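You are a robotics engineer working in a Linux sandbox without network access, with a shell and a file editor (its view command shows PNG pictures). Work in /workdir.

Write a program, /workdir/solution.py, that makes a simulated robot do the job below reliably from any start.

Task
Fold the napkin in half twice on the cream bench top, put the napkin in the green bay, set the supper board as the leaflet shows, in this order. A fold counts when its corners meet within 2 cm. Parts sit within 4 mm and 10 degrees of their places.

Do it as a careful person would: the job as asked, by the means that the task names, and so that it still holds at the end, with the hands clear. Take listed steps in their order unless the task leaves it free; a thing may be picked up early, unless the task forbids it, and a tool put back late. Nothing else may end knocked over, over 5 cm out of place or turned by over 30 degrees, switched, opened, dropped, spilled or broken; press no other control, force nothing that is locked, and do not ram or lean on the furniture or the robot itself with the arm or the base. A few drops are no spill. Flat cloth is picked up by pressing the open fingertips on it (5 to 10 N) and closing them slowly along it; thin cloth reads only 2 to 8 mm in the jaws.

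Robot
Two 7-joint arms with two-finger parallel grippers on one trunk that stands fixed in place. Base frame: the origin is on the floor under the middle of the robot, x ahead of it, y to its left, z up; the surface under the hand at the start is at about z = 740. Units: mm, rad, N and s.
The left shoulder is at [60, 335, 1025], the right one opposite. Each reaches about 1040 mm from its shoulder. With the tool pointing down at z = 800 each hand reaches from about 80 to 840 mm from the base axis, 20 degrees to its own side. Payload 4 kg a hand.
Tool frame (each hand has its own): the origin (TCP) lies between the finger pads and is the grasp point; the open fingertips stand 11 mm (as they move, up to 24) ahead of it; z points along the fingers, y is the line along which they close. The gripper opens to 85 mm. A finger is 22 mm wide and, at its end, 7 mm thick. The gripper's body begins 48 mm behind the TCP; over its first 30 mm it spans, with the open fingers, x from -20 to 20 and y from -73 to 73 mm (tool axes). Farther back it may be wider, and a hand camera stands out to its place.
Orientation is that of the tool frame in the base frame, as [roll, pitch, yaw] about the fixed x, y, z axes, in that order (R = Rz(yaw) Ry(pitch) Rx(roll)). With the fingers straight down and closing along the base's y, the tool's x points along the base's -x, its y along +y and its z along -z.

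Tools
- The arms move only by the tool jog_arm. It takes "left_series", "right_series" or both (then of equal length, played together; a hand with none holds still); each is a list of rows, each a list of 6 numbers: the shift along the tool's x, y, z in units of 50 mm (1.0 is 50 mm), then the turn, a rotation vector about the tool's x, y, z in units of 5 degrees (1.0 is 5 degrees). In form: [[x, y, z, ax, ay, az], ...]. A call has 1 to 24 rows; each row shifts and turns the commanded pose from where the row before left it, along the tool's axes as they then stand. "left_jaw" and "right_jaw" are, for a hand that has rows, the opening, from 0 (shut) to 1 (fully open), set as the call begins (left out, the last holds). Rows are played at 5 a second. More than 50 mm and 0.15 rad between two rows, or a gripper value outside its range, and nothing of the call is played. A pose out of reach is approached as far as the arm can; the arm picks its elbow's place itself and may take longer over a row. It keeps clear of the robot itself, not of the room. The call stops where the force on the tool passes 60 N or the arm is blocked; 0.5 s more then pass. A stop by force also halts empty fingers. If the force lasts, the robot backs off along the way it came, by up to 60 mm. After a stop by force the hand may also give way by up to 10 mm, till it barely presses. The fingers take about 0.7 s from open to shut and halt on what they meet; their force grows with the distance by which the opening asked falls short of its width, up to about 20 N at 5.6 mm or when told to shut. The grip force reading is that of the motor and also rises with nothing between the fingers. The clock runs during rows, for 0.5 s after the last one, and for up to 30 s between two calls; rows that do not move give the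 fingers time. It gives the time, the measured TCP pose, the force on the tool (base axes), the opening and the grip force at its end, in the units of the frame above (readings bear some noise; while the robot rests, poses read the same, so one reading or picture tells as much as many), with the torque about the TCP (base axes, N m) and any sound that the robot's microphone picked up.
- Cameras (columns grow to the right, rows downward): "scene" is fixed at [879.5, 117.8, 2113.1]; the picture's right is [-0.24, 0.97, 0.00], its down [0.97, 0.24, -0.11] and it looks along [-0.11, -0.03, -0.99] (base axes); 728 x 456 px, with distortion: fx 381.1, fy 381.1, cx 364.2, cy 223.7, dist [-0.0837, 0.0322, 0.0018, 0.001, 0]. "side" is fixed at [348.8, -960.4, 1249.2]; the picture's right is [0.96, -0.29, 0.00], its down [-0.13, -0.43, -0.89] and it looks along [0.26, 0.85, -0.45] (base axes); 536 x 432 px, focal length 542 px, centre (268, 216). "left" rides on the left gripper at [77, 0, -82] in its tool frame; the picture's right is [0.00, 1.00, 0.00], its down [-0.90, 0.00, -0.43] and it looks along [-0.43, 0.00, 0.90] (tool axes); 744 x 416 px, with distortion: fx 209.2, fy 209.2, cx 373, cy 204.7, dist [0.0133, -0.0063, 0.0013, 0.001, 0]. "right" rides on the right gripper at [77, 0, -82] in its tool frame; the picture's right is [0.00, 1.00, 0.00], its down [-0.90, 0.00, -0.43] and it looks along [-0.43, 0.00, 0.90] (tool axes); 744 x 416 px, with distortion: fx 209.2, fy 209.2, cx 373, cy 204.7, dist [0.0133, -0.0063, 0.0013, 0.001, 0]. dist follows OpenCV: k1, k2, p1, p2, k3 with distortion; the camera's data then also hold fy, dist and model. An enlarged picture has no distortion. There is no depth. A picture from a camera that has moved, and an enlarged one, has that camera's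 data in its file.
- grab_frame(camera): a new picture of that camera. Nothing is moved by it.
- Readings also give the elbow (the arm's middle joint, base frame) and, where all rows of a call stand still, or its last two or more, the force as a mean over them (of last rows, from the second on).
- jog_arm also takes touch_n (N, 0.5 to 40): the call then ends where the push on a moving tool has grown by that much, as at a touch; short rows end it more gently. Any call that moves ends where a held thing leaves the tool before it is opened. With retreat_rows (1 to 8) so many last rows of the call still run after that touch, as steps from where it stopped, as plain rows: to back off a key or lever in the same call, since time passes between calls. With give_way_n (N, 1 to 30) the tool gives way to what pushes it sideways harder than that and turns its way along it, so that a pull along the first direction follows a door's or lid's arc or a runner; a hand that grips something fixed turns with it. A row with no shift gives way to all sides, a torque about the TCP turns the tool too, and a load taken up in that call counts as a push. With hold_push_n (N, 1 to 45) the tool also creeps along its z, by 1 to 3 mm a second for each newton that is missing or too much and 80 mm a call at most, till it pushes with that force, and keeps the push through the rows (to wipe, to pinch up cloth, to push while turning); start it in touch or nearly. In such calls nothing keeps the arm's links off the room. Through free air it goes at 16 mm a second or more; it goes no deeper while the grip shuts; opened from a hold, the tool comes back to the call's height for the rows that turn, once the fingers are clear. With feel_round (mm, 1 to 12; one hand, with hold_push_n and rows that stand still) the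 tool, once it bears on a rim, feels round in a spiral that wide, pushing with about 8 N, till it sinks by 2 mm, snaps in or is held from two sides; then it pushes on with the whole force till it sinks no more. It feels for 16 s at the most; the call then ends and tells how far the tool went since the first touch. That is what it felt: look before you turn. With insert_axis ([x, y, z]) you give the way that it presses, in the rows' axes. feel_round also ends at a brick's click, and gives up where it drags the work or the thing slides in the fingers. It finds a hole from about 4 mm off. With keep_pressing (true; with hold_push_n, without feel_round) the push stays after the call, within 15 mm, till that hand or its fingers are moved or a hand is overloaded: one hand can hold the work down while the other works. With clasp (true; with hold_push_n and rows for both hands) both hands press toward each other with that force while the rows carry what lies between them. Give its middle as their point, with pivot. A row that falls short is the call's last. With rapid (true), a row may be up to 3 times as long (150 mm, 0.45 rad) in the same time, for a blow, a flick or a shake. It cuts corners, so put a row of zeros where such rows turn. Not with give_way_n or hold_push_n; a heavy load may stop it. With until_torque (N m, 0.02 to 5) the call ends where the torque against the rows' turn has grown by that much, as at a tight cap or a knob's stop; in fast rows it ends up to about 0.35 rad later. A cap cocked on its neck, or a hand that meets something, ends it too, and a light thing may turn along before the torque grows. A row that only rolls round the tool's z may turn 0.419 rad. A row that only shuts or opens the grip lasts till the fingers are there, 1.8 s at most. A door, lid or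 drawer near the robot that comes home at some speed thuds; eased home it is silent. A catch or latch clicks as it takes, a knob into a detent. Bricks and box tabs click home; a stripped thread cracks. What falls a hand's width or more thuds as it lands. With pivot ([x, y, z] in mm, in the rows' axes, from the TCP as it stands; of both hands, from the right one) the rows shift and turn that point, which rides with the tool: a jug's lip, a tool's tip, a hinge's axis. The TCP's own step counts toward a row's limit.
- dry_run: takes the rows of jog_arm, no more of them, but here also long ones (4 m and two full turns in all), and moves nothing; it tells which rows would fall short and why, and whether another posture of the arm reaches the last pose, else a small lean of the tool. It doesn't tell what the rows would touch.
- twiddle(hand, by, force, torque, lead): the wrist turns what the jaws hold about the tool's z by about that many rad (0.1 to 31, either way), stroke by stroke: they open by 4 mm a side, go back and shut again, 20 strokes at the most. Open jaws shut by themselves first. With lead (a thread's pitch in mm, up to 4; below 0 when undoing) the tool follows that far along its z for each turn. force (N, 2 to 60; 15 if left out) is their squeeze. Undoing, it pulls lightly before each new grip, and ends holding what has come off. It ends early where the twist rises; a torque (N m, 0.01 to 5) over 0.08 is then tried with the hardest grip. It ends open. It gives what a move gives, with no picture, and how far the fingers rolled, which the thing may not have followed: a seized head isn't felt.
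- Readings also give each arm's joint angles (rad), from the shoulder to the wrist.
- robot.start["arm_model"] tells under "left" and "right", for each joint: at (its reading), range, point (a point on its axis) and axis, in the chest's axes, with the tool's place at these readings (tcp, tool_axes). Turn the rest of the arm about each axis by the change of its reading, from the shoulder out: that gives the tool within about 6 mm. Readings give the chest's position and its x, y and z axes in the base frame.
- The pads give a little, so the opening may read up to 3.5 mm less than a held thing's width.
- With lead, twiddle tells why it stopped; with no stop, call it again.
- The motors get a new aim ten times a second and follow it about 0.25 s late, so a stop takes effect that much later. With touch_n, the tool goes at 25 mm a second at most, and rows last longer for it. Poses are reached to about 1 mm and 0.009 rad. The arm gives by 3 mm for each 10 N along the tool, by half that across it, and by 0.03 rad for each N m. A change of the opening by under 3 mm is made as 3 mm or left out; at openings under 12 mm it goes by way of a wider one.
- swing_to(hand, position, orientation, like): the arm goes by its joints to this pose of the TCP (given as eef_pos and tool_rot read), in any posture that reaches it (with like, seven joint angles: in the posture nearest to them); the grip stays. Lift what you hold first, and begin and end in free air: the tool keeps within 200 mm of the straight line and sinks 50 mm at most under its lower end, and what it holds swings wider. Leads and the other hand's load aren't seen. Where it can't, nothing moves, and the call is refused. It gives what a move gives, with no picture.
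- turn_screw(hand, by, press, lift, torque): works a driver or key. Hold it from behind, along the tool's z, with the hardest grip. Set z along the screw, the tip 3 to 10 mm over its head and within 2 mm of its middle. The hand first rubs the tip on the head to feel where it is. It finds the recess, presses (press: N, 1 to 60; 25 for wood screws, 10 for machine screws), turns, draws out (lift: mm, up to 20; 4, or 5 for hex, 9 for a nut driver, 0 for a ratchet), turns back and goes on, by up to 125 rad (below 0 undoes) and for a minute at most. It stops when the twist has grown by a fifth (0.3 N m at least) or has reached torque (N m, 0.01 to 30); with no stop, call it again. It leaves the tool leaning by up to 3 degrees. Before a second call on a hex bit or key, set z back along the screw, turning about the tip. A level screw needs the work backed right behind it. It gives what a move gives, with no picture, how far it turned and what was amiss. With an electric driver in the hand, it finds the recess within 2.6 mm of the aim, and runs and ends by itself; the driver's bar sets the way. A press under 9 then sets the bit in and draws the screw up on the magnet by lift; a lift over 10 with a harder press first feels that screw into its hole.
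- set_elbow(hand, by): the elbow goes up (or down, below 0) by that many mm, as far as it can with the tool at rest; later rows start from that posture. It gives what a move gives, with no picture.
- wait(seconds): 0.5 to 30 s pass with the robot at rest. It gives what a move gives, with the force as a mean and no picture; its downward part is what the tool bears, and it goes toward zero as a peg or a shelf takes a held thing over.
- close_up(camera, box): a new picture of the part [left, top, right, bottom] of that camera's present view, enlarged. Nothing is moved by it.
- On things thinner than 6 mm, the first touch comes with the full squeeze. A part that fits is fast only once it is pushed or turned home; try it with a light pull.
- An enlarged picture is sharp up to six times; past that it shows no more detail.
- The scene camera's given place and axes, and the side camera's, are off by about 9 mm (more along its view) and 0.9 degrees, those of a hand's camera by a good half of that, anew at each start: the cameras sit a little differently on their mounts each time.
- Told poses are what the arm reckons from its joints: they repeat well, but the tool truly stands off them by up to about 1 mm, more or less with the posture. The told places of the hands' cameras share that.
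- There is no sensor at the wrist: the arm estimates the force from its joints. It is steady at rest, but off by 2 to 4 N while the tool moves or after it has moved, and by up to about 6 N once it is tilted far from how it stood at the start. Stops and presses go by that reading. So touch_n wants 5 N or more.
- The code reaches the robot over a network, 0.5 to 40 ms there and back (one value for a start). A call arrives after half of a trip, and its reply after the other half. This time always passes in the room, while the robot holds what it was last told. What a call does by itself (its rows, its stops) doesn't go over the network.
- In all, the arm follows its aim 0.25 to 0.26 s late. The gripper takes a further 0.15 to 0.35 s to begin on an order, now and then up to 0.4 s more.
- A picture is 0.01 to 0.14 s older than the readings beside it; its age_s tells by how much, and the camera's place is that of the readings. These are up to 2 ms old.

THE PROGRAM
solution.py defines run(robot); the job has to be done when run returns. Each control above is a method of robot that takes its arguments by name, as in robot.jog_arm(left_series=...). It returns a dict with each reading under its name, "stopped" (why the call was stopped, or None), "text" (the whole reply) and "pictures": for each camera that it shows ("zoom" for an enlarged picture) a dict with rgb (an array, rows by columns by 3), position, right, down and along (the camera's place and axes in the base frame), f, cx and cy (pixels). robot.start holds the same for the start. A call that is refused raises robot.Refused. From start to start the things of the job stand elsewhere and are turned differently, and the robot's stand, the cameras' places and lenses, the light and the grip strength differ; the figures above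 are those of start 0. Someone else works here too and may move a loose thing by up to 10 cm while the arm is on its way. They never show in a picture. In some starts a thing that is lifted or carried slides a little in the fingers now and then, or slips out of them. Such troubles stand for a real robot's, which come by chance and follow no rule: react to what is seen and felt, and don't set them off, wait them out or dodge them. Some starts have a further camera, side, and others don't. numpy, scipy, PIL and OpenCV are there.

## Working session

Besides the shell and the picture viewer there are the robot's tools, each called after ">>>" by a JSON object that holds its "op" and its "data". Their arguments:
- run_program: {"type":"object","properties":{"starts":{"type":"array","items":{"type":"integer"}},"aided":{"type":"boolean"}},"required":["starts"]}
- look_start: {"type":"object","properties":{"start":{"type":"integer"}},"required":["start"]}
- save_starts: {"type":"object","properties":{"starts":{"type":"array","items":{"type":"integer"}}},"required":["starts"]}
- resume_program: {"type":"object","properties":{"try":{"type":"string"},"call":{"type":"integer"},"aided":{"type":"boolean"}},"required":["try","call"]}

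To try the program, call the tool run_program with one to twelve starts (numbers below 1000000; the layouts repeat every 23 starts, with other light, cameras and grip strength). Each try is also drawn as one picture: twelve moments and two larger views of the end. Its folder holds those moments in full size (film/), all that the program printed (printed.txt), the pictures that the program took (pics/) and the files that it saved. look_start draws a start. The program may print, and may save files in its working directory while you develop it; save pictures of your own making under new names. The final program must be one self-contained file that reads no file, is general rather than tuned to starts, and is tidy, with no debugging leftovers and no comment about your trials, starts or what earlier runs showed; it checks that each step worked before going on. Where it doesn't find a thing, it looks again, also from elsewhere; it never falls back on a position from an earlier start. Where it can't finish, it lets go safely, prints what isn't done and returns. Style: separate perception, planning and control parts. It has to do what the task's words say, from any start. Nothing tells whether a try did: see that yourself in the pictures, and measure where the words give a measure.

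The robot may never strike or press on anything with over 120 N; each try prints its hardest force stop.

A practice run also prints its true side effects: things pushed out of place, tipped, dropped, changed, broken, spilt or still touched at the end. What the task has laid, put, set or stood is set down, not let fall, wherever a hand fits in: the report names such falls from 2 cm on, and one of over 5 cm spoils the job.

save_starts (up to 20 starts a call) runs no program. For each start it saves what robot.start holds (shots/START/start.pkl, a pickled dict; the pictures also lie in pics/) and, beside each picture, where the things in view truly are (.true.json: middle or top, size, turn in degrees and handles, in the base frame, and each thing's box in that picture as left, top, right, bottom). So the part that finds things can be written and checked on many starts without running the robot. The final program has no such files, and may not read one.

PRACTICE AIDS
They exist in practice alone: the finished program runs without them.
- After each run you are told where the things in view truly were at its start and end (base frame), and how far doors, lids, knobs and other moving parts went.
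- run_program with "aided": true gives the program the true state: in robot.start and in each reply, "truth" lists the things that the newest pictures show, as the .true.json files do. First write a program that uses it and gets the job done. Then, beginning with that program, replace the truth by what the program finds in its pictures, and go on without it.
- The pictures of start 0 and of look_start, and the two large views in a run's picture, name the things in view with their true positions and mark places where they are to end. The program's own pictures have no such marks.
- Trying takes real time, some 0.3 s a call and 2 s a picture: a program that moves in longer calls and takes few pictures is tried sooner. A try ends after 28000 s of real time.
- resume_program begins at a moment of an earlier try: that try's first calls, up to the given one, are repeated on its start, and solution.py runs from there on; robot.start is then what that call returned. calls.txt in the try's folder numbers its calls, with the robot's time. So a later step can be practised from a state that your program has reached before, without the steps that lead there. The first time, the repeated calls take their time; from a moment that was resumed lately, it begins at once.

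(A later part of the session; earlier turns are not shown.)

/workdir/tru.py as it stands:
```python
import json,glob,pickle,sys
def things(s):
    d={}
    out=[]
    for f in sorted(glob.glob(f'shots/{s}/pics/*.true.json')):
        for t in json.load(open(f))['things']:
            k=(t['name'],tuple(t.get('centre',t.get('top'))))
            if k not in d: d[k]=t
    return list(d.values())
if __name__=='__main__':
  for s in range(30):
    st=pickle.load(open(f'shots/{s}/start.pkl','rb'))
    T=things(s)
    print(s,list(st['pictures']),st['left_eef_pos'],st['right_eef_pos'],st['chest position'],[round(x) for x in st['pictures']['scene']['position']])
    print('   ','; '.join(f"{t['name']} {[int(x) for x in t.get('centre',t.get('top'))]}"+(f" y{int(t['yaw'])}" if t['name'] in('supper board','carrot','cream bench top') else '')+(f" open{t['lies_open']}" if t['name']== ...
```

```bash
cd /workdir && cat src/1_geometry.py src/2_things.py; sed -n 1,120p src/3_perception.py; ls runs | tail -40
```

```text
"""Folds a napkin twice, lays it in the green bay and sets the supper board.

Parts of this file: geometry, knowledge of the things, perception, planning, control, the job.
Lengths are in mm and angles in rad. Heights named z count from the floor, others from the bench.
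"""
from contextlib import suppress
from dataclasses import dataclass, replace
from itertools import permutations, product

import cv2
import numpy as np
from scipy.optimize import least_squares
from scipy.spatial.transform import Rotation

# ======================================================================================
# Geometry
# ======================================================================================

TOP = 740.0
UP = np.array([0.0, 0.0, 1.0])
HANDS = ("left", "right")
SIDES = (1, -1)     # the sign of y on each hand's side


class Failure(Exception):
    """A step could not be done."""


class Unfolded(Failure):
    """The napkin has lost its folds."""


class Unseen(Failure):
    """A thing does not show where it was looked for."""


def other(hand):
    return HANDS[1 - HANDS.index(hand)]


def rot(vector):
    return Rotation.from_rotvec(vector).as_matrix()


def rotvec(matrix):
    return Rotation.from_matrix(matrix).as_rotvec()


def spin(angle):
    return rot(UP * angle)


def norm(vector):
    return float(np.linalg.norm(vector))


def unit(vector):
    return np.asarray(vector, float) / max(norm(vector), 1e-9)


def wrap(angle, period=2 * np.pi):
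    return (angle + period / 2) % period - period / 2


def bearing(vector):
    vector = np.asarray(vector, float)
    return np.arctan2(vector[..., 1], vector[..., 0])


def toward(angle):
    return np.stack([np.cos(angle), np.sin(angle), 0.0 * angle], -1)


def flat(vector):
    return np.array([vector[0], vector[1], 0.0])


def above(point, height=0.0):
    """The point at this height over the bench top."""
    return np.array([point[0], point[1], TOP + height])


@dataclass
class Pose:
    """A place and a set of axes (as columns)."""
    p: np.ndarray
    R: np.ndarray

    @staticmethod
    def level(point, yaw, height=0.0):
        return Pose(above(point, height), spin(yaw))

    @property
    def yaw(self):
        return bearing(self.R[:, 0])

    def out(self, local):
        return np.asarray(local, float) @ self.R.T + self.p

    def into(self, points):
        return (np.asarray(points, float) - self.p) @ self.R

    def __matmul__(self, other):
        return Pose(self.out(other.p), self.R @ other.R)

    def inverse(self):
        return Pose(-self.p @ self.R, self.R.T)

    def moved(self, shift):
        return Pose(self.p + shift, self.R)

    def raised(self, height):
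        return self.moved(UP * height)

    def turned(self, angle):
        return Pose(self.p, self.R @ spin(angle))

    def along(self, x, y=0.0, z=0.0):
        return Pose(self.out([x, y, z]), self.R)

    def blend(self, other, share):
        return Pose(self.p + share * (other.p - self.p),
                    self.R @ rot(share * rotvec(self.R.T @ other.R)))


def lathe(profile, count=48):
    """Points on a solid of revolution about z, from its (radius, height) profile."""
    angle = np.linspace(0, 2 * np.pi, count, endpoint=False)
    return np.vstack([np.c_[r * np.cos(angle), r * np.sin(angle), np.full(count, h)]
                      for r, h in profile])


# ======================================================================================
# Knowledge of the things
# ======================================================================================

BENCH_SIZE = (700.0, 1200.0)
BENCH_COLOUR = (0.09, 0.13)

SIDE = 314.0        # of the napkin
CELL = SIDE / 8     # between its white lines
HEM = 37.0          # from the last of them to its edge
HALF_FOLDED = 150.5     # from a fold to the edges that meet
STRIP = (HALF_FOLDED, 308.0)
SQUARE = (HALF_FOLDED, HALF_FOLDED)
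DIAGONAL = SIDE * np.sqrt(2)
SQUARE_DIAGONAL = HALF_FOLDED * np.sqrt(2)
INSET = 33.0        # how far within a corner it is pinched

# The board's x runs from the bay to the seats, its y away from the carrot's slot.
BOARD_HALF = (205.0, 108.0)
DECK = 12.0
RIM = 4.0
BAY_MIDDLE = (-100.0, 0.0, DECK)
BAY_HALF = 96.5
BAY_WALL = 26.0
SEAT_RINGS = ((50, 68, 24.3), (160, 68, 23.3), (105, 35, 16.8), (50, -12, 23.3), (160, -12, 23.3))
SLOT = (105, -78, 60.0, 15.5)
SOCKET_FLOOR = 18.0
SOCKET_TOP = 34.0


@dataclass(frozen=True, eq=False)
class Kind:
    """A sort of loose part. Its frame stands on the surface under it, with z up."""
    name: str
    colour: str
    pieces: tuple               # convex sets of points whose outlines show; the first has the colour
    radius: float
    height: float
    grip_width: float = 0.0
    grip_height: float = 0.0    # how far down the fingertips go
    fill: tuple = (0.7, 1.0)    # least and greatest share of the first piece that has the colour
    gap: float = 3.0            # how far apart the scraps of that colour lie
    proof: float = 0.45         # the share of its outlines that a picture has to bear out
    period: float = 0.0         # the turn after which it looks the same; 0 if any turn will do
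    star: tuple = ()            # radius, height and bearing of a point of its stars


def turned(*profiles):
    return tuple(lathe(profile) for profile in profiles)


def carrot_points():
    """The carrot on its side, pointing along x, about the middle of its length."""
    points = lathe(((7.0, -54.5), (13.0, -47.5), (6.1, 49.0), (2.6, 54.5)))
    return points[:, [2, 0, 1]] @ rot([0, 0.072, 0]).T + [0, 0, 9.3]


CLEMENTINE = Kind("clementine", "orange",
                  turned([(24 * np.cos(t), 19.3 + 21.3 * np.sin(t)) for t in np.linspace(-1.2, 1.3, 21)]),
                  24.5, 40, 49, 11, proof=0.3)
PIE = Kind("mince pie", "filling", turned([(20.6, 22.7)], [(27, 18), (27.3, 19.7), (26.3, 20.4)]),
           27.5, 23, 55, 8, fill=(0.25, 0.8), gap=7, period=2 * np.pi / 5, star=(14.5, 23, np.pi / 2))
CARROT = Kind("carrot", "orange", (carrot_points(),), 13, 26, 21, 4, period=2 * np.pi)
HOLDER = Kind("candle holder", "gold",
              turned([(22.2, 0.5), (22.2, 4.8), (11.8, 33.8)], [(11.8, 33.8)], [(8.2, 33.8)],
                     [(11.8, 17.7), (11.8, 33.8)]),
              22.5, SOCKET_TOP, 24, 14, fill=(0.5, 1.0), proof=0.25)
CANDLE = Kind("candle", "green", turned([(7.8, 0.3), (7.8, 45.6), (3.2, 51.6)]), 8, 58, 16, 25, proof=0.25)
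RING = Kind("candle ring", "red", turned([(15.7, 0), (15.7, 8.8)], [(8.6, 8.8)]),
            16, 9, 32, 1.5, fill=(0.25, 0.88), gap=9, period=np.pi / 3, star=(12.3, 9, 0))
BOTTLE = Kind("milk bottle", "red",
              turned([(15.2, 81.5), (15.2, 90.7), (14.2, 91.7)], [(23.3, 0), (23.3, 55.6)]),
              23.5, 92, 31, 74, fill=(0.88, 1.0))
REST = Kind("candle rest", "brown", turned([(20, 0), (20, 16)], [(8.5, 16)]), 20, 16, fill=(0.6, 1.0))
KINDS = (CLEMENTINE, PIE, CARROT, HOLDER, CANDLE, RING, BOTTLE, REST)


@dataclass(frozen=True, eq=False)
class Step:
    """A part and where it goes, in the board's frame."""
    kind: Kind
    seat: tuple
    sink: float = RIM       # how deep it sinks into its seat
    play: float = 1.5       # how far to try to each side if it meets the rim
    stacked: bool = False   # whether it goes on the part before it
    turn: float = 0.0

    def pose(self, board):
        return board @ Pose(np.array(self.seat, float), spin(self.turn))


LEAFLET = (Step(CLEMENTINE, (105, 35, DECK)),
           Step(PIE, (50, -12, DECK)),
           Step(PIE, (160, -12, DECK)),
           Step(CARROT, (105, -78, DECK), play=0),
           Step(HOLDER, (160, 68, DECK)),
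           Step(CANDLE, (160, 68, DECK + SOCKET_FLOOR), SOCKET_TOP - SOCKET_FLOOR, 0.8, True),
           Step(RING, (160, 68, DECK + SOCKET_TOP), SOCKET_FLOOR + CANDLE.height - SOCKET_TOP, 0.9, True),
           Step(BOTTLE, (50, 68, DECK)))


@dataclass(eq=False)
class Part:
    kind: Kind
    pose: Pose
    support: float = 0.0    # the share of its outlines that the picture bears out


def same_spot(part, second):
    return norm(flat(part.pose.p - second.pose.p)) < 0.8 * (part.kind.radius + second.kind.radius)


def footprint(kind):
    """Points round the underside of a part."""
    return kind.pieces[0][::6] if kind is CARROT else lathe(((kind.radius, 0),), 12)


def closing_steps(kind):
    """The openings by which the fingers close on a part; a pie takes only a slow, light squeeze."""
    return (58.0, 54.5, 51.2, 48.0) if kind is PIE else (kind.grip_width - 10,)


def squeezed(kind, axis, width):
    """The shape of a part between fingers that close along this axis: a pie gives, the others don't."""
    give = max(0.0, 1 - (width + 1.5) / kind.grip_width) if kind is PIE else 0.0
    return replace(kind, pieces=tuple(piece - give * np.outer(piece @ axis, axis) for piece in kind.pieces))


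# ======================================================================================
# Perception
# ======================================================================================

LEVER = 200.0   # turns are fitted as arcs at this radius, so that all unknowns are in mm


class View:
    """An undistorted picture, with its camera's place corrected and its colour cast removed."""

    def __init__(self, picture, mount, tint):
        axes = np.array([picture[key] for key in ("right", "down", "along")]).T
        self.told = Pose(np.array(picture["position"], float), rot(rotvec(axes)))
        self.f = picture["f"]
        self.centre = np.array([picture["cx"], picture["cy"]])
        self.rgb = np.asarray(picture["rgb"], np.float32)
        soft = cv2.GaussianBlur(self.rgb + 6, (0, 0), 1.0)
        self.red = np.log(soft[..., 0] / soft[..., 1]) - np.float32(tint[0])
        self.yellow = np.log(soft[..., 1] / soft[..., 2]) - np.float32(tint[1])
        self.light = np.log(soft.mean(2))
        self.remount(mount)

    def remount(self, mount):
        self.eye = self.told @ Pose(mount[:3], rot(mount[3:6] / LEVER))

    def project(self, points):
        local = self.eye.into(points)
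        return self.centre + self.f * local[..., :2] / np.maximum(local[..., 2:], 1.0)

    def rays(self, pixels):
        pixels = np.asarray(pixels, float)
        ones = np.ones(pixels.shape[:-1] + (1,))
        return np.concatenate([(pixels - self.centre) / self.f, ones], -1) @ self.eye.R.T

    def ground(self, pixels, z):
        """Where the rays of these pixels pass the height z."""
        rays = self.rays(pixels)
        reach = (z - self.eye.p[2]) / np.minimum(rays[..., 2], -0.05)
        return self.eye.p + rays * reach[..., None]

    def pixel_size(self, point):
        return self.eye.into(point)[2] / self.f

    def sample(self, image, points):
        """The image at a two-dimensional array of points; nan outside the picture."""
        pixels = np.clip(self.project(points), -9, 9999).astype(np.float32)
        return cv2.remap(np.asarray(image, np.float32), pixels[..., 0], pixels[..., 1],
                         cv2.INTER_LINEAR, borderValue=np.nan)

    def mask(self, colour):
        red, yellow = self.red, self.yellow
        if colour == "orange":
            mask = (red > 0.36) & (yellow > 0.4) & (yellow < 2.3 * red) & (red + yellow > 0.9)
        elif colour == "gold":
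            mask = (yellow > 0.45) & (yellow > 2.4 * red) & (red > 0)
        elif colour == "green":
            mask = red < -0.15
        elif colour == "red":
            mask = (red > 0.55) & (yellow < 0.25) | (red > 0.33) & (yellow < 0.02)
        elif colour == "filling":
            size = int(17 * self.f / (self.eye.p[2] - TOP - 20)) | 1
            crust, shine = (cv2.morphologyEx(image, cv2.MORPH_CLOSE, np.ones((size, size), np.uint8),
                                             borderType=cv2.BORDER_CONSTANT, borderValue=0)
                            for image in (yellow, self.light))
            darker = shine - self.light
            mask = (crust > 0.33) & (red > -0.07) & (darker > np.where(yellow < 0.6 * crust, 0.2, 0.55))
        else:
            mask = (red > 0.2) & (red < 0.55) & (yellow < 0.95 * red) & (yellow > -0.12)
        return mask.astype(np.uint8)


def grid(frame, half_x, half_y, step):
    """Points on a frame's xy plane; the first index runs along x, the second along y."""
    xs, ys = (np.arange(-half + step / 2, half, step) for half in (half_x, half_y))
    x, y = np.meshgrid(xs, ys, indexing="ij")
    return frame.out(np.dstack([x, y, np.zeros_like(x)]))


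def disc(diameter):
    size = 2 * int(diameter / 2) + 1
    return cv2.getStructuringElement(cv2.MORPH_ELLIPSE, (size, size))


# ---------------------------------------------------------------- bench and board

def find_board(view):
    """The rough pose of the board from its square green bay, or None."""
    best, best_area = None, 0.8 * (2 * BAY_HALF) ** 2
    for contour in cv2.findContours(view.mask("green"), cv2.RETR_EXTERNAL, cv2.CHAIN_APPROX_NONE)[0]:
        outline = view.ground(contour[:, 0], TOP + DECK + 5)[:, :2].astype(np.float32)
        middle, sides, degrees = cv2.minAreaRect(outline)
        area = cv2.contourArea(outline)
        if area > best_area and max(abs(side - 2 * BAY_HALF) for side in sides) < 22:
            best, best_area = (middle, np.radians(degrees)), area
    if best is None:
        return None

    def wood(yaw):
        points = grid(Pose.level(above(best[0]) + 205 * toward(yaw), yaw, DECK), 90, 90, 10)
        red, yellow = view.sample(view.red, points), view.sample(view.yellow, points)
        return np.mean((red > 0.15) & (red < 0.5) & (yellow > 0.19))

    yaw = max(best[1] + np.arange(4) * np.pi / 2, key=wood)
    if wood(yaw) < 0.45:
        return None
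    return Pose.level(above(best[0]) - BAY_MIDDLE[0] * toward(yaw), yaw)


def bench_colour(view, board):
    """The usual colour round the board, which is that of the bench top."""
    points = grid(board, 380, 260, 8)
    local = np.abs(board.into(points))
    outside = (local[..., 0] > BOARD_HALF[0] + 20) | (local[..., 1] > BOARD_HALF[1] + 20)
    red, yellow, light = (view.sample(image, points)[outside]
                          for image in (view.red, view.yellow, view.light))
    usable = light > np.nanmedian(light) - 0.25
    colours = np.c_[red[usable], yellow[usable]]
    colour = np.median(colours, 0)
    for reach in (0.08, 0.04, 0.03):
        near = np.abs(colours - colour).max(1) < reach
094_start38
094_start56
094_start84
095_start1
095_start33
095_start56
095_start84
096_start1
096_start33
096_start56
097_start100
097_start101
097_start102
097_start103
097_start104
097_start105
097_start106
097_start107
097_start108
097_start109
097_start110
097_start111
098_start112
098_start113
098_start114
098_start115
098_start116
098_start117
098_start118
098_start119
098_start120
098_start121
098_start122
098_start123
099_start73
100_start118
101_start116
102_start119
103_start118
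104_start116
```

```bash
cd /workdir && for r in 099_start73 100_start118 101_start116 102_start119 103_start118 104_start116; do echo "== $r"; ls runs/$r; ls runs/$r/pics | tail -20 | tr '\n' ' '; cut -c1-220 runs/$r/log.txt; done; cat pk.py; cat t30.py
```

```text
== 099_start73
calls.txt
film
film.png
log.txt
o00.png
o01.png
pics
printed.txt
s00.png
s01.png
s02.png
s03.png
s04.png
s05.png
s06.png
s07.png
solution.py
190_zoom.json 190_zoom.png 192_zoom.json 192_zoom.png 194_zoom.json 194_zoom.png 196_zoom.json 196_zoom.png 204_zoom.json 204_zoom.png 207_zoom.json 207_zoom.png 212_zoom.json 212_zoom.png 213_zoom.json 213_zoom.png 214_zoom.json 214_zoom.png 231_zoom.json 231_zoom.png o00 t269 n8 0.36 CUT box 151 233 | -355,406,-19 -370,401,-13 -61,407,2 -62,416,1 10:17 32:9
  hem [[-20.0, 75.0], [-21.0, -75.0]] [4. 6.] [[-5,78,-19],[-20,72,-13],[289,78,2],[288,88,1]]
   refused swing_to right it found no way there; nothing moved
   over right [1.19, 0.71, 0.0, 1.86, 2.05, 0.75, -1.22]
   over left [-1.58, 1.31, -1.46, 2.44, 2.29, 0.21, 0.41]
   scoop 1 s00 1 z -19 -13 2 1 10:17 32:9 [[-5,78,-19],[-20,72,-13],[289,78,2],[288,88,1]] [array([-16.,  21.,   1.]), array([ -16., -101.,    2.])]
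   scoop 5 s01 5 z -20 -12 2 1 10:17 32:9 [[-5,76,-20],[-20,72,-12],[289,78,2],[288,88,1]] [array([-16.,  17.,  16.]), array([ -17., -102.,    2.])]
   scoop 9 s02 9 z -17 -4 2 1 10:21 32:9 [[-7,74,-17],[-23,70,-4],[288,78,2],[288,88,1]] [array([-16.,  22.,  29.]), array([ -16., -102.,    2.])]
   scoop 10 s03 10 z -3 10 2 1 10:14 32:9 [[-19,76,-3],[-23,74,10],[288,78,2],[288,88,1]] [array([-16.,  62.,  30.]), array([-16., -62.,   1.])]
   scoop 18 s04 18 z -2 9 2 1 10:13 32:9 [[-19,78,-2],[-23,74,9],[289,78,2],[288,88,1]] [array([-16.,  63.,  30.]), array([-15., -62.,  30.])]
   shut [(2.0, array([ 0. , -0.5,  2.1]), [0.0, 2.2, 2.4]), (2.0, array([0.7, 0. , 1.8]), [1.1, -2.7, 2.8])] s05  z 6 7 2 1 10:5 32:9 [[-25,78,6],[-25,72,7],[288,78,2],[288,88,1]]
TAKEN 28
   at (-30, 325, 1.2) [(3, 2.0), (2, 2.0)]
   hang s06  z 338 337 21 25 10:5 32:16 [[-43,80,338],[-42,74,337],[-44,70,21],[-57,78,25]]
   at (100.0, 75, 0.7) [(1, 2.0), (1, 2.0)]
   lower [[30.0, 66.0], [39.0, -87.0]] [2. 3.] s07  z 85 85 1 3 10:5 32:10 [[78,78,85],[79,74,85],[28,60,1],[29,70,3]]
   at (6, 18, 0.7) [(1, 2.0), (1, 2.0)]
   down [[35,68,27],[36,64,27],[28,58,1],[30,68,3]]
   at (-50, 130, 0.7) [(1, 16.0), (1, 16.0)]
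   twisted right [-0.03, -0.04, 0.72, 1.74, 0.02, 1.23, -0.01] [-0.34, -0.02, 0.43, 1.72, 0.0, 1.24, 0.02]
   NOTE 45 {'left hand out of reach, approached as far as the arm can': 'row 23 (row 23: joint 5 at its end (1 is at the shoulder); short by 15.0 mm and 0.14 rad)'}
   NOTE 47 {'left hand out of reach, approached as far as the arm can': 'row 1 (row 1: joint 5 at its end (1 is at the shoulder); short by 18.0 mm and 0.105 rad)'}
   twisted left [-1.37, 0.02, -0.57, 1.64, 3.07, -1.29, -3.0] [-1.57, 0.03, -0.82, 1.68, 0.02, 1.23, 0.0]
o01 t362 n52 0.23  box 149 151 | -325,401,1 -321,397,7 -323,391,1 -321,400,1 10:8 20:10 21:9 30:4 31:7 32:9
FOLD2 True 10:8 20:10 21:9 30:4 31:7 32:9 [[25,72,1],[29,68,7],[27,62,1],[29,72,1]]
== 100_start118
calls.txt
film
film.png
log.txt
o00.png
o01.png
pics
printed.txt
s00.png
s01.png
s02.png
s03.png
s04.png
s05.png
s06.png
s07.png
s08.png
s09.png
s10.png
s11.png
solution.py
292_zoom.json 292_zoom.png 295_zoom.json 295_zoom.png 300_zoom.json 300_zoom.png 301_zoom.json 301_zoom.png 302_zoom.json 302_zoom.png 305_zoom.json 305_zoom.png 309_zoom.json 309_zoom.png 310_zoom.json 310_zoom.png 311_zoom.json 311_zoom.png 326_zoom.json 326_zoom.png CAL[(209.2, 508.3)] = {'scene': ([0.0, 0.0, 0.0, 0.0, 0.0, 0.0], [-0.013, -0.002]), 'left': ([-7.2849, 3.7107, -10.8705, 0.5328, 1.7019, -1.6771], [-0.049, -0.027]), 'right': ([-3.1689, -2.2899, 16.0267, -0.6201, -1.0257
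o00 t451 n31 0.36 CUT box 149 232 | -366,410,-14 -359,409,-23 -59,415,2 -59,414,3 10:11 32:1
  hem [[-23.0, 72.0], [-22.0, -77.0]] [0. 3.] [[-18,76,-15],[-11,74,-24],[289,82,3],[289,80,4]]
   over right [0.67, 0.94, -0.86, 1.8, 2.15, 1.26, -0.86]
   over left [-1.6, 1.27, -1.43, 2.42, 2.29, 0.15, 0.41]
   scoop 1 s00 1 z -15 -24 3 4 10:11 32:1 [[-18,76,-15],[-11,74,-24],[289,82,3],[289,80,4]] [array([-16.,  20.,   2.]), array([ -16., -104.,    2.])]
   scoop 5 s01 5 z -13 -25 3 4 10:17 32:1 [[-21,74,-13],[-9,74,-25],[289,82,3],[289,80,4]] [array([-18.,  14.,  16.]), array([ -16., -104.,    2.])]
   scoop 9 s02 9 z -5 -24 3 4 10:24 32:1 [[-25,74,-5],[-11,74,-24],[289,82,3],[289,80,4]] [array([-18.,  20.,  30.]), array([ -16., -104.,    2.])]
   scoop 10 s03 10 z 1 -24 3 4 10:29 32:1 [[-26,74,1],[-11,74,-24],[289,82,3],[289,80,4]] [array([-18.,  60.,  29.]), array([-17., -64.,   3.])]
   scoop 18 s04 18 z 0 -23 3 4 10:26 32:1 [[-25,74,0],[-14,74,-23],[289,82,3],[289,80,4]] [array([-18.,  60.,  30.]), array([-16., -64.,  30.])]
   shut [(1.6, array([-0.1, -0.1,  0.5]), [-2.3, -1.7, -2.1]), (1.6, array([0.4, 0.4, 2.4]), [-2.2, 3.2, 0.3])] s05  z 5 -28 4 4 10:36 32:1 [[-25,74,5],[-10,72,-28],[282,86,4],[283,84,4]]
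TAKEN 51
   at (-30, 325, 1.2) [(1, 1.6), (2, 1.6)]
   hang s06  z 337 197 -20 24  [[-44,76,337],[-22,-84,197],[-52,-14,-20],[-44,96,24]]
   at (100.0, 75, 0.7) [(1, 1.6), (2, 1.6)]
   lower [[21.0, 86.0], [0.0, -131.0]] [ 4. 12.] s07  z 84 11 -15 1  [[81,74,84],[176,-120,11],[-27,-48,-15],[19,88,1]]
   at (-30, 325, 1.2) [(0, 1.6), (1, 1.6)]
   hang s08  z 338 202 -20 24  [[-44,74,338],[-35,-102,202],[-51,-22,-20],[-52,94,24]]
   at (100.0, 75, 0.7) [(2, 1.6), (2, 1.6)]
   lower [[24.0, 82.0], [5.0, -123.0]] [ 2. 11.] s09  z 85 14 -7 1  [[81,74,85],[177,-116,14],[-22,-38,-7],[24,90,1]]
   at (-30, 325, 1.2) [(1, 1.6), (2, 1.6)]
   hang s10  z 336 203 -20 22  [[-44,74,336],[-32,-102,203],[-41,-22,-20],[-41,90,22]]
   at (100.0, 75, 0.7) [(1, 1.6), (1, 1.6)]
   lower [[15.0, 86.0], [-3.0, -121.0]] [3. 9.] s11  z 83 12 -14 1  [[80,74,83],[170,-112,12],[-27,-32,-14],[14,88,1]]
   at (6, 18, 0.7) [(0, 1.6), (0, 1.6)]
   down [[187,74,27],[175,-104,18],[-27,-32,-14],[14,88,1]]
   at (-50, 130, 0.7) [(1, 15.6), (1, 15.6)]
   twisted right [-1.87, 0.65, -1.92, 1.68, 0.74, 1.55, -0.78] [-1.43, 0.01, -0.66, 1.7, 0.0, 1.23, 0.02]
   twisted left [0.46, 0.61, 2.04, 1.73, 2.45, -1.57, -2.31] [-1.46, 0.03, -0.71, 1.68, 0.02, 1.24, -0.0]
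o01 t572 n91 0.38  box 189 192 | -135,400,25 -194,226,13 -378,306,-25 -339,429,0 
FOLD2 False  [[213,66,26],[154,-108,14],[-30,-28,-26],[9,94,1]]
== 101_start116
calls.txt
film
film.png
log.txt
o00.png
o01.png
pics
printed.txt
s00.png
s01.png
s02.png
s03.png
s04.png
s05.png
s06.png
s07.png
s08.png
s09.png
s10.png
s11.png
solution.py
255_zoom.json 255_zoom.png 259_zoom.json 259_zoom.png 263_zoom.json 263_zoom.png 264_zoom.json 264_zoom.png 265_zoom.json 265_zoom.png 268_zoom.json 268_zoom.png 273_zoom.json 273_zoom.png 274_zoom.json 274_zoom.png 275_zoom.json 275_zoom.png 289_zoom.json 289_zoom.png CAL[(209.2, 449.0)] = {'scene': ([0.0, 0.0, 0.0, 0.0, 0.0, 0.0], [-0.0, -0.004]), 'left': ([2.2762, 5.6132, 3.1033, -1.1396, 0.4733, 0.7139], [-0.027, -0.032]), 'right': ([-1.5865, -4.6596, 6.9226, -1.3188, -0.5227, 1.27
o00 t333 n31 0.35 CUT box 151 224 | -368,246,-20 -373,243,-11 -83,264,7 -85,272,8 10:11 32:8
  hem [[-21.0, 76.0], [-24.0, -74.0]] [2. 4.] [[-14,76,-20],[-20,74,-11],[271,93,7],[269,100,8]]
   over right [0.54, 1.23, -1.27, 1.34, 1.03, 0.41, 0.93]
   over left [-1.41, 0.7, 1.09, 2.44, -0.74, 1.68, -1.92]
   scoop 1 s00 1 z -20 -11 7 8 10:11 32:8 [[-14,76,-20],[-20,74,-11],[271,93,7],[269,100,8]] [array([-6., 25.,  0.]), array([  -1., -102.,   -1.])]
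   scoop 5 s01 5 z -21 -10 7 8 10:15 32:8 [[-11,76,-21],[-21,73,-10],[271,93,7],[269,100,8]] [array([-6., 18., 15.]), array([  -0., -102.,   -1.])]
   scoop 9 s02 9 z -20 1 7 8 10:24 32:8 [[-13,77,-20],[-23,73,1],[271,93,7],[269,100,8]] [array([-6., 24., 29.]), array([  -1., -101.,   -1.])]
   scoop 10 s03 10 z -22 1 7 8 10:26 32:8 [[-11,77,-22],[-23,74,1],[271,93,7],[269,100,8]] [array([-6., 64., 28.]), array([ -0., -62.,  -1.])]
   scoop 18 s04 18 z -22 2 7 8 10:27 32:8 [[-11,76,-22],[-24,72,2],[271,93,7],[269,100,8]] [array([-6., 64., 29.]), array([ -4., -62.,  28.])]
   shut [(1.6, array([-0.6,  0.2,  0.2]), [-0.3, 0.6, -0.4]), (1.6, array([0.3, 0.5, 0.1]), [0.1, 1.1, -2.4])] s05  z -34 9 7 8 10:45 32:8 [[-11,74,-34],[-25,71,9],[271,87,7],[270,95,8]]
TAKEN 51
   at (-30, 325, 1.2) [(1, 1.6), (1, 1.6)]
   hang s06  z 174 339 23 -19  [[-28,-61,174],[-47,70,339],[-47,76,23],[-74,-108,-19]]
   at (100.0, 75, 0.7) [(0, 1.6), (1, 1.6)]
   lower [[39.0, 99.0], [-16.0, -107.0]] [ 8. 15.] s07  z 2 85 1 10  [[149,-73,2],[77,70,85],[39,103,1],[-42,-133,10]]
   at (-30, 325, 1.2) [(0, 1.6), (1, 1.6)]
   hang s08  z 174 339 22 -15  [[-35,-69,174],[-47,71,339],[-34,78,22],[-76,-126,-15]]
   at (100.0, 75, 0.7) [(2, 1.6), (1, 1.6)]
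   lower [[29.0, 93.0], [-10.0, -108.0]] [4. 3.] s09  z 3 85 1 13  [[152,-63,3],[79,69,85],[30,95,1],[-38,-115,13]]
   at (-30, 325, 1.2) [(1, 1.6), (0, 1.6)]
   hang s10  z 174 338 22 -16  [[-41,-66,174],[-47,72,338],[-54,77,22],[-76,-122,-16]]
   at (100.0, 75, 0.7) [(3, 1.6), (2, 1.6)]
   lower [[27.0, 91.0], [-7.0, -106.0]] [4. 1.] s11  z 4 84 1 4  [[151,-59,4],[77,69,84],[27,93,1],[-40,-112,4]]
   NOTE 79 {'right hand out of reach, approached as far as the arm can': 'row 14 (row 14: joint 4 at its end (1 is at the shoulder); short by 4.0 mm and 0.052 rad)'}
   at (6, 18, 0.7) [(1, 1.6), (4, 1.6)]
   down [[150,-58,2],[185,72,28],[27,93,1],[-39,-112,4]]
   at (-50, 130, 0.7) [(1, 15.6), (1, 15.6)]
   twisted right [-1.99, 0.34, -1.62, 1.68, 0.43, 1.31, -0.42] [-1.4, 0.02, -0.64, 1.68, 0.01, 1.24, 0.0]
o01 t440 n91 0.39  box 179 213 | -205,111,1 -171,239,5 -326,264,1 -391,56,0 
FOLD2 False  [[147,-59,1],[182,68,5],[28,94,1],[-40,-113,0]]
== 102_start119
calls.txt
film
film.png
log.txt
o00.png
o01.png
pics
printed.txt
s00.png
s01.png
s02.png
s03.png
s04.png
s05.png
s06.png
s07.png
solution.py
221_zoom.json 221_zoom.png 223_zoom.json 223_zoom.png 225_zoom.json 225_zoom.png 227_zoom.json 227_zoom.png 235_zoom.json 235_zoom.png 238_zoom.json 238_zoom.png 242_zoom.json 242_zoom.png 243_zoom.json 243_zoom.png 244_zoom.json 244_zoom.png 259_zoom.json 259_zoom.png CAL[(209.2, 522.8)] = {'scene': ([0.0, 0.0, 0.0, 0.0, 0.0, 0.0], [0.058, 0.05]), 'left': ([1.5789, -5.5891, 17.3784, -0.5278, -0.9822, 2.2637], [0.032, 0.022]), 'right': ([4.9192, -4.0724, 1.335, -2.07, -0.2097, 1.509], 
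o00 t345 n31 0.35 CUT box 150 221 | -350,402,-20 -364,397,-14 -57,407,3 -56,411,1 10:16 32:5
  hem [[-20.0, 76.0], [-19.0, -73.0]] [2. 5.] [[-6,78,-20],[-20,72,-14],[287,86,3],[288,90,1]]
   over right [0.66, 0.93, -0.87, 1.83, 2.16, 1.27, -0.87]
   over left [-1.58, 1.31, -1.46, 2.43, 2.26, 0.21, 0.43]
   scoop 1 s00 1 z -20 -14 3 1 10:16 32:5 [[-6,78,-20],[-20,72,-14],[287,86,3],[288,90,1]] [array([-17.,  24.,   2.]), array([ -16., -101.,    2.])]
   scoop 5 s01 5 z -20 -12 3 1 10:17 32:5 [[-7,76,-20],[-21,72,-12],[287,86,3],[288,90,1]] [array([-16.,  18.,  16.]), array([ -16., -100.,    2.])]
   scoop 9 s02 9 z -17 -2 3 1 10:22 32:5 [[-9,74,-17],[-25,70,-2],[287,86,3],[288,90,1]] [array([-15.,  23.,  29.]), array([ -17., -101.,    2.])]
   scoop 10 s03 10 z 1 4 3 1 10:6 32:5 [[-25,78,1],[-25,74,4],[287,86,3],[288,90,1]] [array([-15.,  64.,  30.]), array([-16., -61.,   2.])]
   scoop 18 s04 18 z 0 4 3 1 10:6 32:5 [[-25,78,0],[-26,74,4],[287,86,3],[288,90,1]] [array([-16.,  64.,  30.]), array([-15., -60.,  30.])]
   shut [(2.1, array([0.2, 0. , 1.6]), [2.4, 1.7, 4.6]), (2.9, array([-0.2,  0.8,  1.9]), [2.3, 2.9, 5.4])] s05  z 7 7 3 1 10:5 32:5 [[-26,78,7],[-26,72,7],[287,84,3],[288,90,1]]
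TAKEN 51
   at (-30, 325, 1.2) [(2, 2.1), (3, 2.3)]
   hang s06  z 340 339 22 26 10:5 32:18 [[-45,78,340],[-44,72,339],[-42,78,22],[-59,80,26]]
   at (100.0, 75, 0.7) [(1, 2.1), (0, 2.3)]
   lower [[20.0, 81.0], [18.0, -69.0]] [3. 1.] s07  z 86 86 1 7 10:5 32:7 [[77,78,86],[78,72,86],[19,82,1],[20,86,7]]
   at (6, 18, 0.7) [(1, 2.1), (0, 2.3)]
   down [[23,82,28],[24,78,28],[19,82,1],[20,84,9]]
   at (-50, 130, 0.7) [(1, 16.1), (1, 16.4)]
   twisted right [-1.74, 0.83, -2.06, 1.68, 0.9, 1.74, -0.97] [-1.8, 0.04, -1.04, 1.69, 0.03, 1.24, 0.0]
   NOTE 68 {'left hand out of reach, approached as far as the arm can': 'row 23 (row 23: joint 5 at its end (1 is at the shoulder); short by 14.0 mm and 0.14 rad)'}
   twisted left [-1.45, 0.03, -0.66, 1.7, 3.07, -1.23, -2.96] [-1.6, 0.03, -0.85, 1.69, 0.02, 1.23, -0.0]
o01 t435 n73 0.23  box 150 151 | -329,410,1 -328,406,6 -325,407,1 -324,411,2 10:6 20:5 21:6 30:5 31:8 32:4
FOLD2 True 10:6 20:5 21:6 30:5 31:8 32:4 [[15,86,1],[16,82,6],[19,82,1],[20,86,2]]
== 103_start118
calls.txt
film
film.png
log.txt
o00.png
pics
printed.txt
solution.py
230_zoom.json 230_zoom.png 231_scene.json 231_scene.png 232_left.json 232_left.png 233_right.json 233_right.png 234_side.json 234_side.png 235_zoom.json 235_zoom.png 238_zoom.json 238_zoom.png o00 t412 n8 0.36 CUT box 149 236 | -368,415,-15 -361,414,-24 -61,421,3 -61,420,4 10:11 32:1
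  hem [[-23.0, 72.0], [-22.0, -77.0]] [0. 3.] [[-18,76,-15],[-11,74,-24],[289,82,3],[289,80,4]]
   over right [0.55, 0.87, -0.89, 2.03, 2.22, 1.29, -0.97]
   refused swing_to left it found no way there; nothing moved
   NOTE 10 {'left hand out of reach, approached as far as the arm can': 'row 15 (row 15: joint 4 at its end (1 is at the shoulder); short by 2.0 mm and 0.052 rad)'}
  short left [0.1 4.6 3.9] [-1.23, 0.74, -1.03, 2.53, 0.78, -0.49, 1.48]
   NOTE 12 {'left hand out of reach, approached as far as the arm can': 'row 2 (row 2: joint 4 at its end (1 is at the shoulder); short by 31.0 mm and 0.0 rad)'}
== 104_start116
calls.txt
film
film.png
log.txt
o00.png
pics
printed.txt
solution.py
192_zoom.json 192_zoom.png 193_scene.json 193_scene.png 194_left.json 194_left.png 195_right.json 195_right.png 196_side.json 196_side.png 197_zoom.json 197_zoom.png 200_zoom.json 200_zoom.png o00 t291 n8 0.35 CUT box 151 223 | -364,253,-20 -369,251,-11 -79,270,7 -81,277,8 10:11 32:8
  hem [[-20.0, 76.0], [-24.0, -74.0]] [2. 4.] [[-14,76,-20],[-20,74,-11],[271,93,7],[269,100,8]]
   over right [0.37, 1.26, -1.35, 1.4, 0.98, 0.47, 1.08]
   refused swing_to left it found no way there; nothing moved
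   NOTE 10 {'left hand out of reach, approached as far as the arm can': 'row 11 (row 11: joint 1, 4 at its end (1 is at the shoulder); short by 5.0 mm and 0.122 rad)'}
   NOTE 12 {'left hand out of reach, approached as far as the arm can': 'row 19 (row 19: joint 1, 4 at its end (1 is at the shoulder); short by 3.0 mm and 0.14 rad)'}
  short left [-1.4 12.3  8.1] [-2.36, 0.34, -0.54, 2.49, -0.7, 1.05, -1.9]
   refused swing_to left it found no way there; nothing moved
   NOTE 14 {'left hand out of reach, approached as far as the arm can': 'row 4 (row 4: joint 4 at its end (1 is at the shoulder); short by 2.0 mm and 0.122 rad)'}
import sys,cv2,numpy as np
# pk.py cell cols run_start:file ...   montage of chosen pictures (optional crop share c=0.8)
w=int(sys.argv[1]); cols=int(sys.argv[2]); ims=[]; crop=1.0
for a in sys.argv[3:]:
    if a.startswith('c='): crop=float(a[2:]); continue
    r,fs=a.split(':'); run,s=r.split('_')
    for f in fs.split(','):
        im=cv2.imread(f'runs/{run}_start{s}/{f}.png')
        if im is None: continue
        H,W=im.shape[:2]; im=im[int(H*(1-crop)/2):int(H*(1+crop)/2),int(W*(1-crop)/2):int(W*(1+crop)/2)]
        im=cv2.resize(im,(w,int(w*H/W)),interpolation=cv2.INTER_AREA); cv2.putText(im,f'{s} {f}',(3,im.shape[0]-5),0,.5,(0,0,0),2); ims.append(im)
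h=max(i.shape[0] for i in ims); ims=[np.pad(i,((0,h-i.shape[0]),(0,0),(0,0))) for i in ims]
while len(ims)%cols: ims.append(ims[0]*0)
cv2.imwrite('v/m.png',np.vstack([np.hstack(ims[i:i+cols]) for i in range(0,len(ims),cols)]))
# offline: looks of a run (o-lines) -> (line, View, true corners)
import sys,re,os,glob,json,pickle
os.chdir('/workdir'); src=''.join(open(f).read() for f in sorted(glob.glob('src/[1-4]*.py')))
def DBG(*a): pass
exec(compile(src,'src','exec'))
from tru import things
def pic(path):
    j=json.load(open(path.replace('.png','.json'))); j['rgb']=cv2.imread(path)[:,:,::-1].copy(); return j
def looks(d):
    L=open(f'runs/{d}/log.txt').read().split('\n'); s=int(d.split('start')[1])
    b=[t for t in things(s%23) if t['name']=='cream bench top'][0] if s>29 else [t for t in things(s) if t['name']=='cream bench top'][0]
    bench=Pose.level(b['top'],np.radians(b['yaw']+90))
    cal=eval([l for l in L if l.startswith('CAL')][0].split('] = ')[1])
    calls=open(f'runs/{d}/calls.txt').read().split('\n')
    zs=[int(c.split()[0].rstrip(':.')) for c in calls if 'close_up' in c]; cams=['right' if s%23 in (5,19) else 'left']*len(zs)
    F=sorted(glob.glob(f'runs/{d}/pics/*_zoom.png')); assert len(F)==len(zs),(len(F),len(zs))
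    out=[];stage=0
    for l in L:
        w=l.split()
        if w and w[0] in('SPREAD','FOLD1','FOLD2','DONE'): stage={'SPREAD':1,'FOLD1':2,'FOLD2':3,'DONE':4}[w[0]]
        if re.match(r'[og]\d\d ',l):
            n=int([x for x in w if re.match(r'n\d+$',x)][0][1:]); i=min(range(len(zs)),key=lambda i:abs(zs[i]-n))
            C=bench.out(np.array([[float(x) for x in t.split(',')] for t in l.split('|')[1].split()[:4]])) if '|' in l and l.split('|')[1].strip() else None
            out.append(dict(name=w[0],line=l,stage=stage,C=C,view=(lambda i=i:View(pic(F[i]),np.array(cal[cams[i]][0]),cal[cams[i]][1])),bench=bench,cam=cams[i]))
    return out
def ortho(v,fr,half,step):
    pts=grid(fr,half,half,step)[::-1,::-1]
    return np.nan_to_num(np.dstack([v.sample(v.rgb[...,k],pts) for k in (2,1,0)])).astype(np.uint8).copy()
def tile(ims,cols,path='v/m.png'):
    ims=list(ims)
    while len(ims)%cols: ims.append(ims[0]*0)
    cv2.imwrite(path,np.vstack([np.hstack(ims[i:i+cols]) for i in range(0,len(ims),cols)]))
def mx(c): return int(max(np.linalg.norm(a-b) for a in c for b in c))
```

```bash
cd /workdir && python3 pk.py 500 4 099_73:s00,s03,s04,s05 100_118:s00,s03,s04,s05 101_116:s00,s03,s04,s05 102_119:s00,s03,s04,s05
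```

```text
(no output)
```

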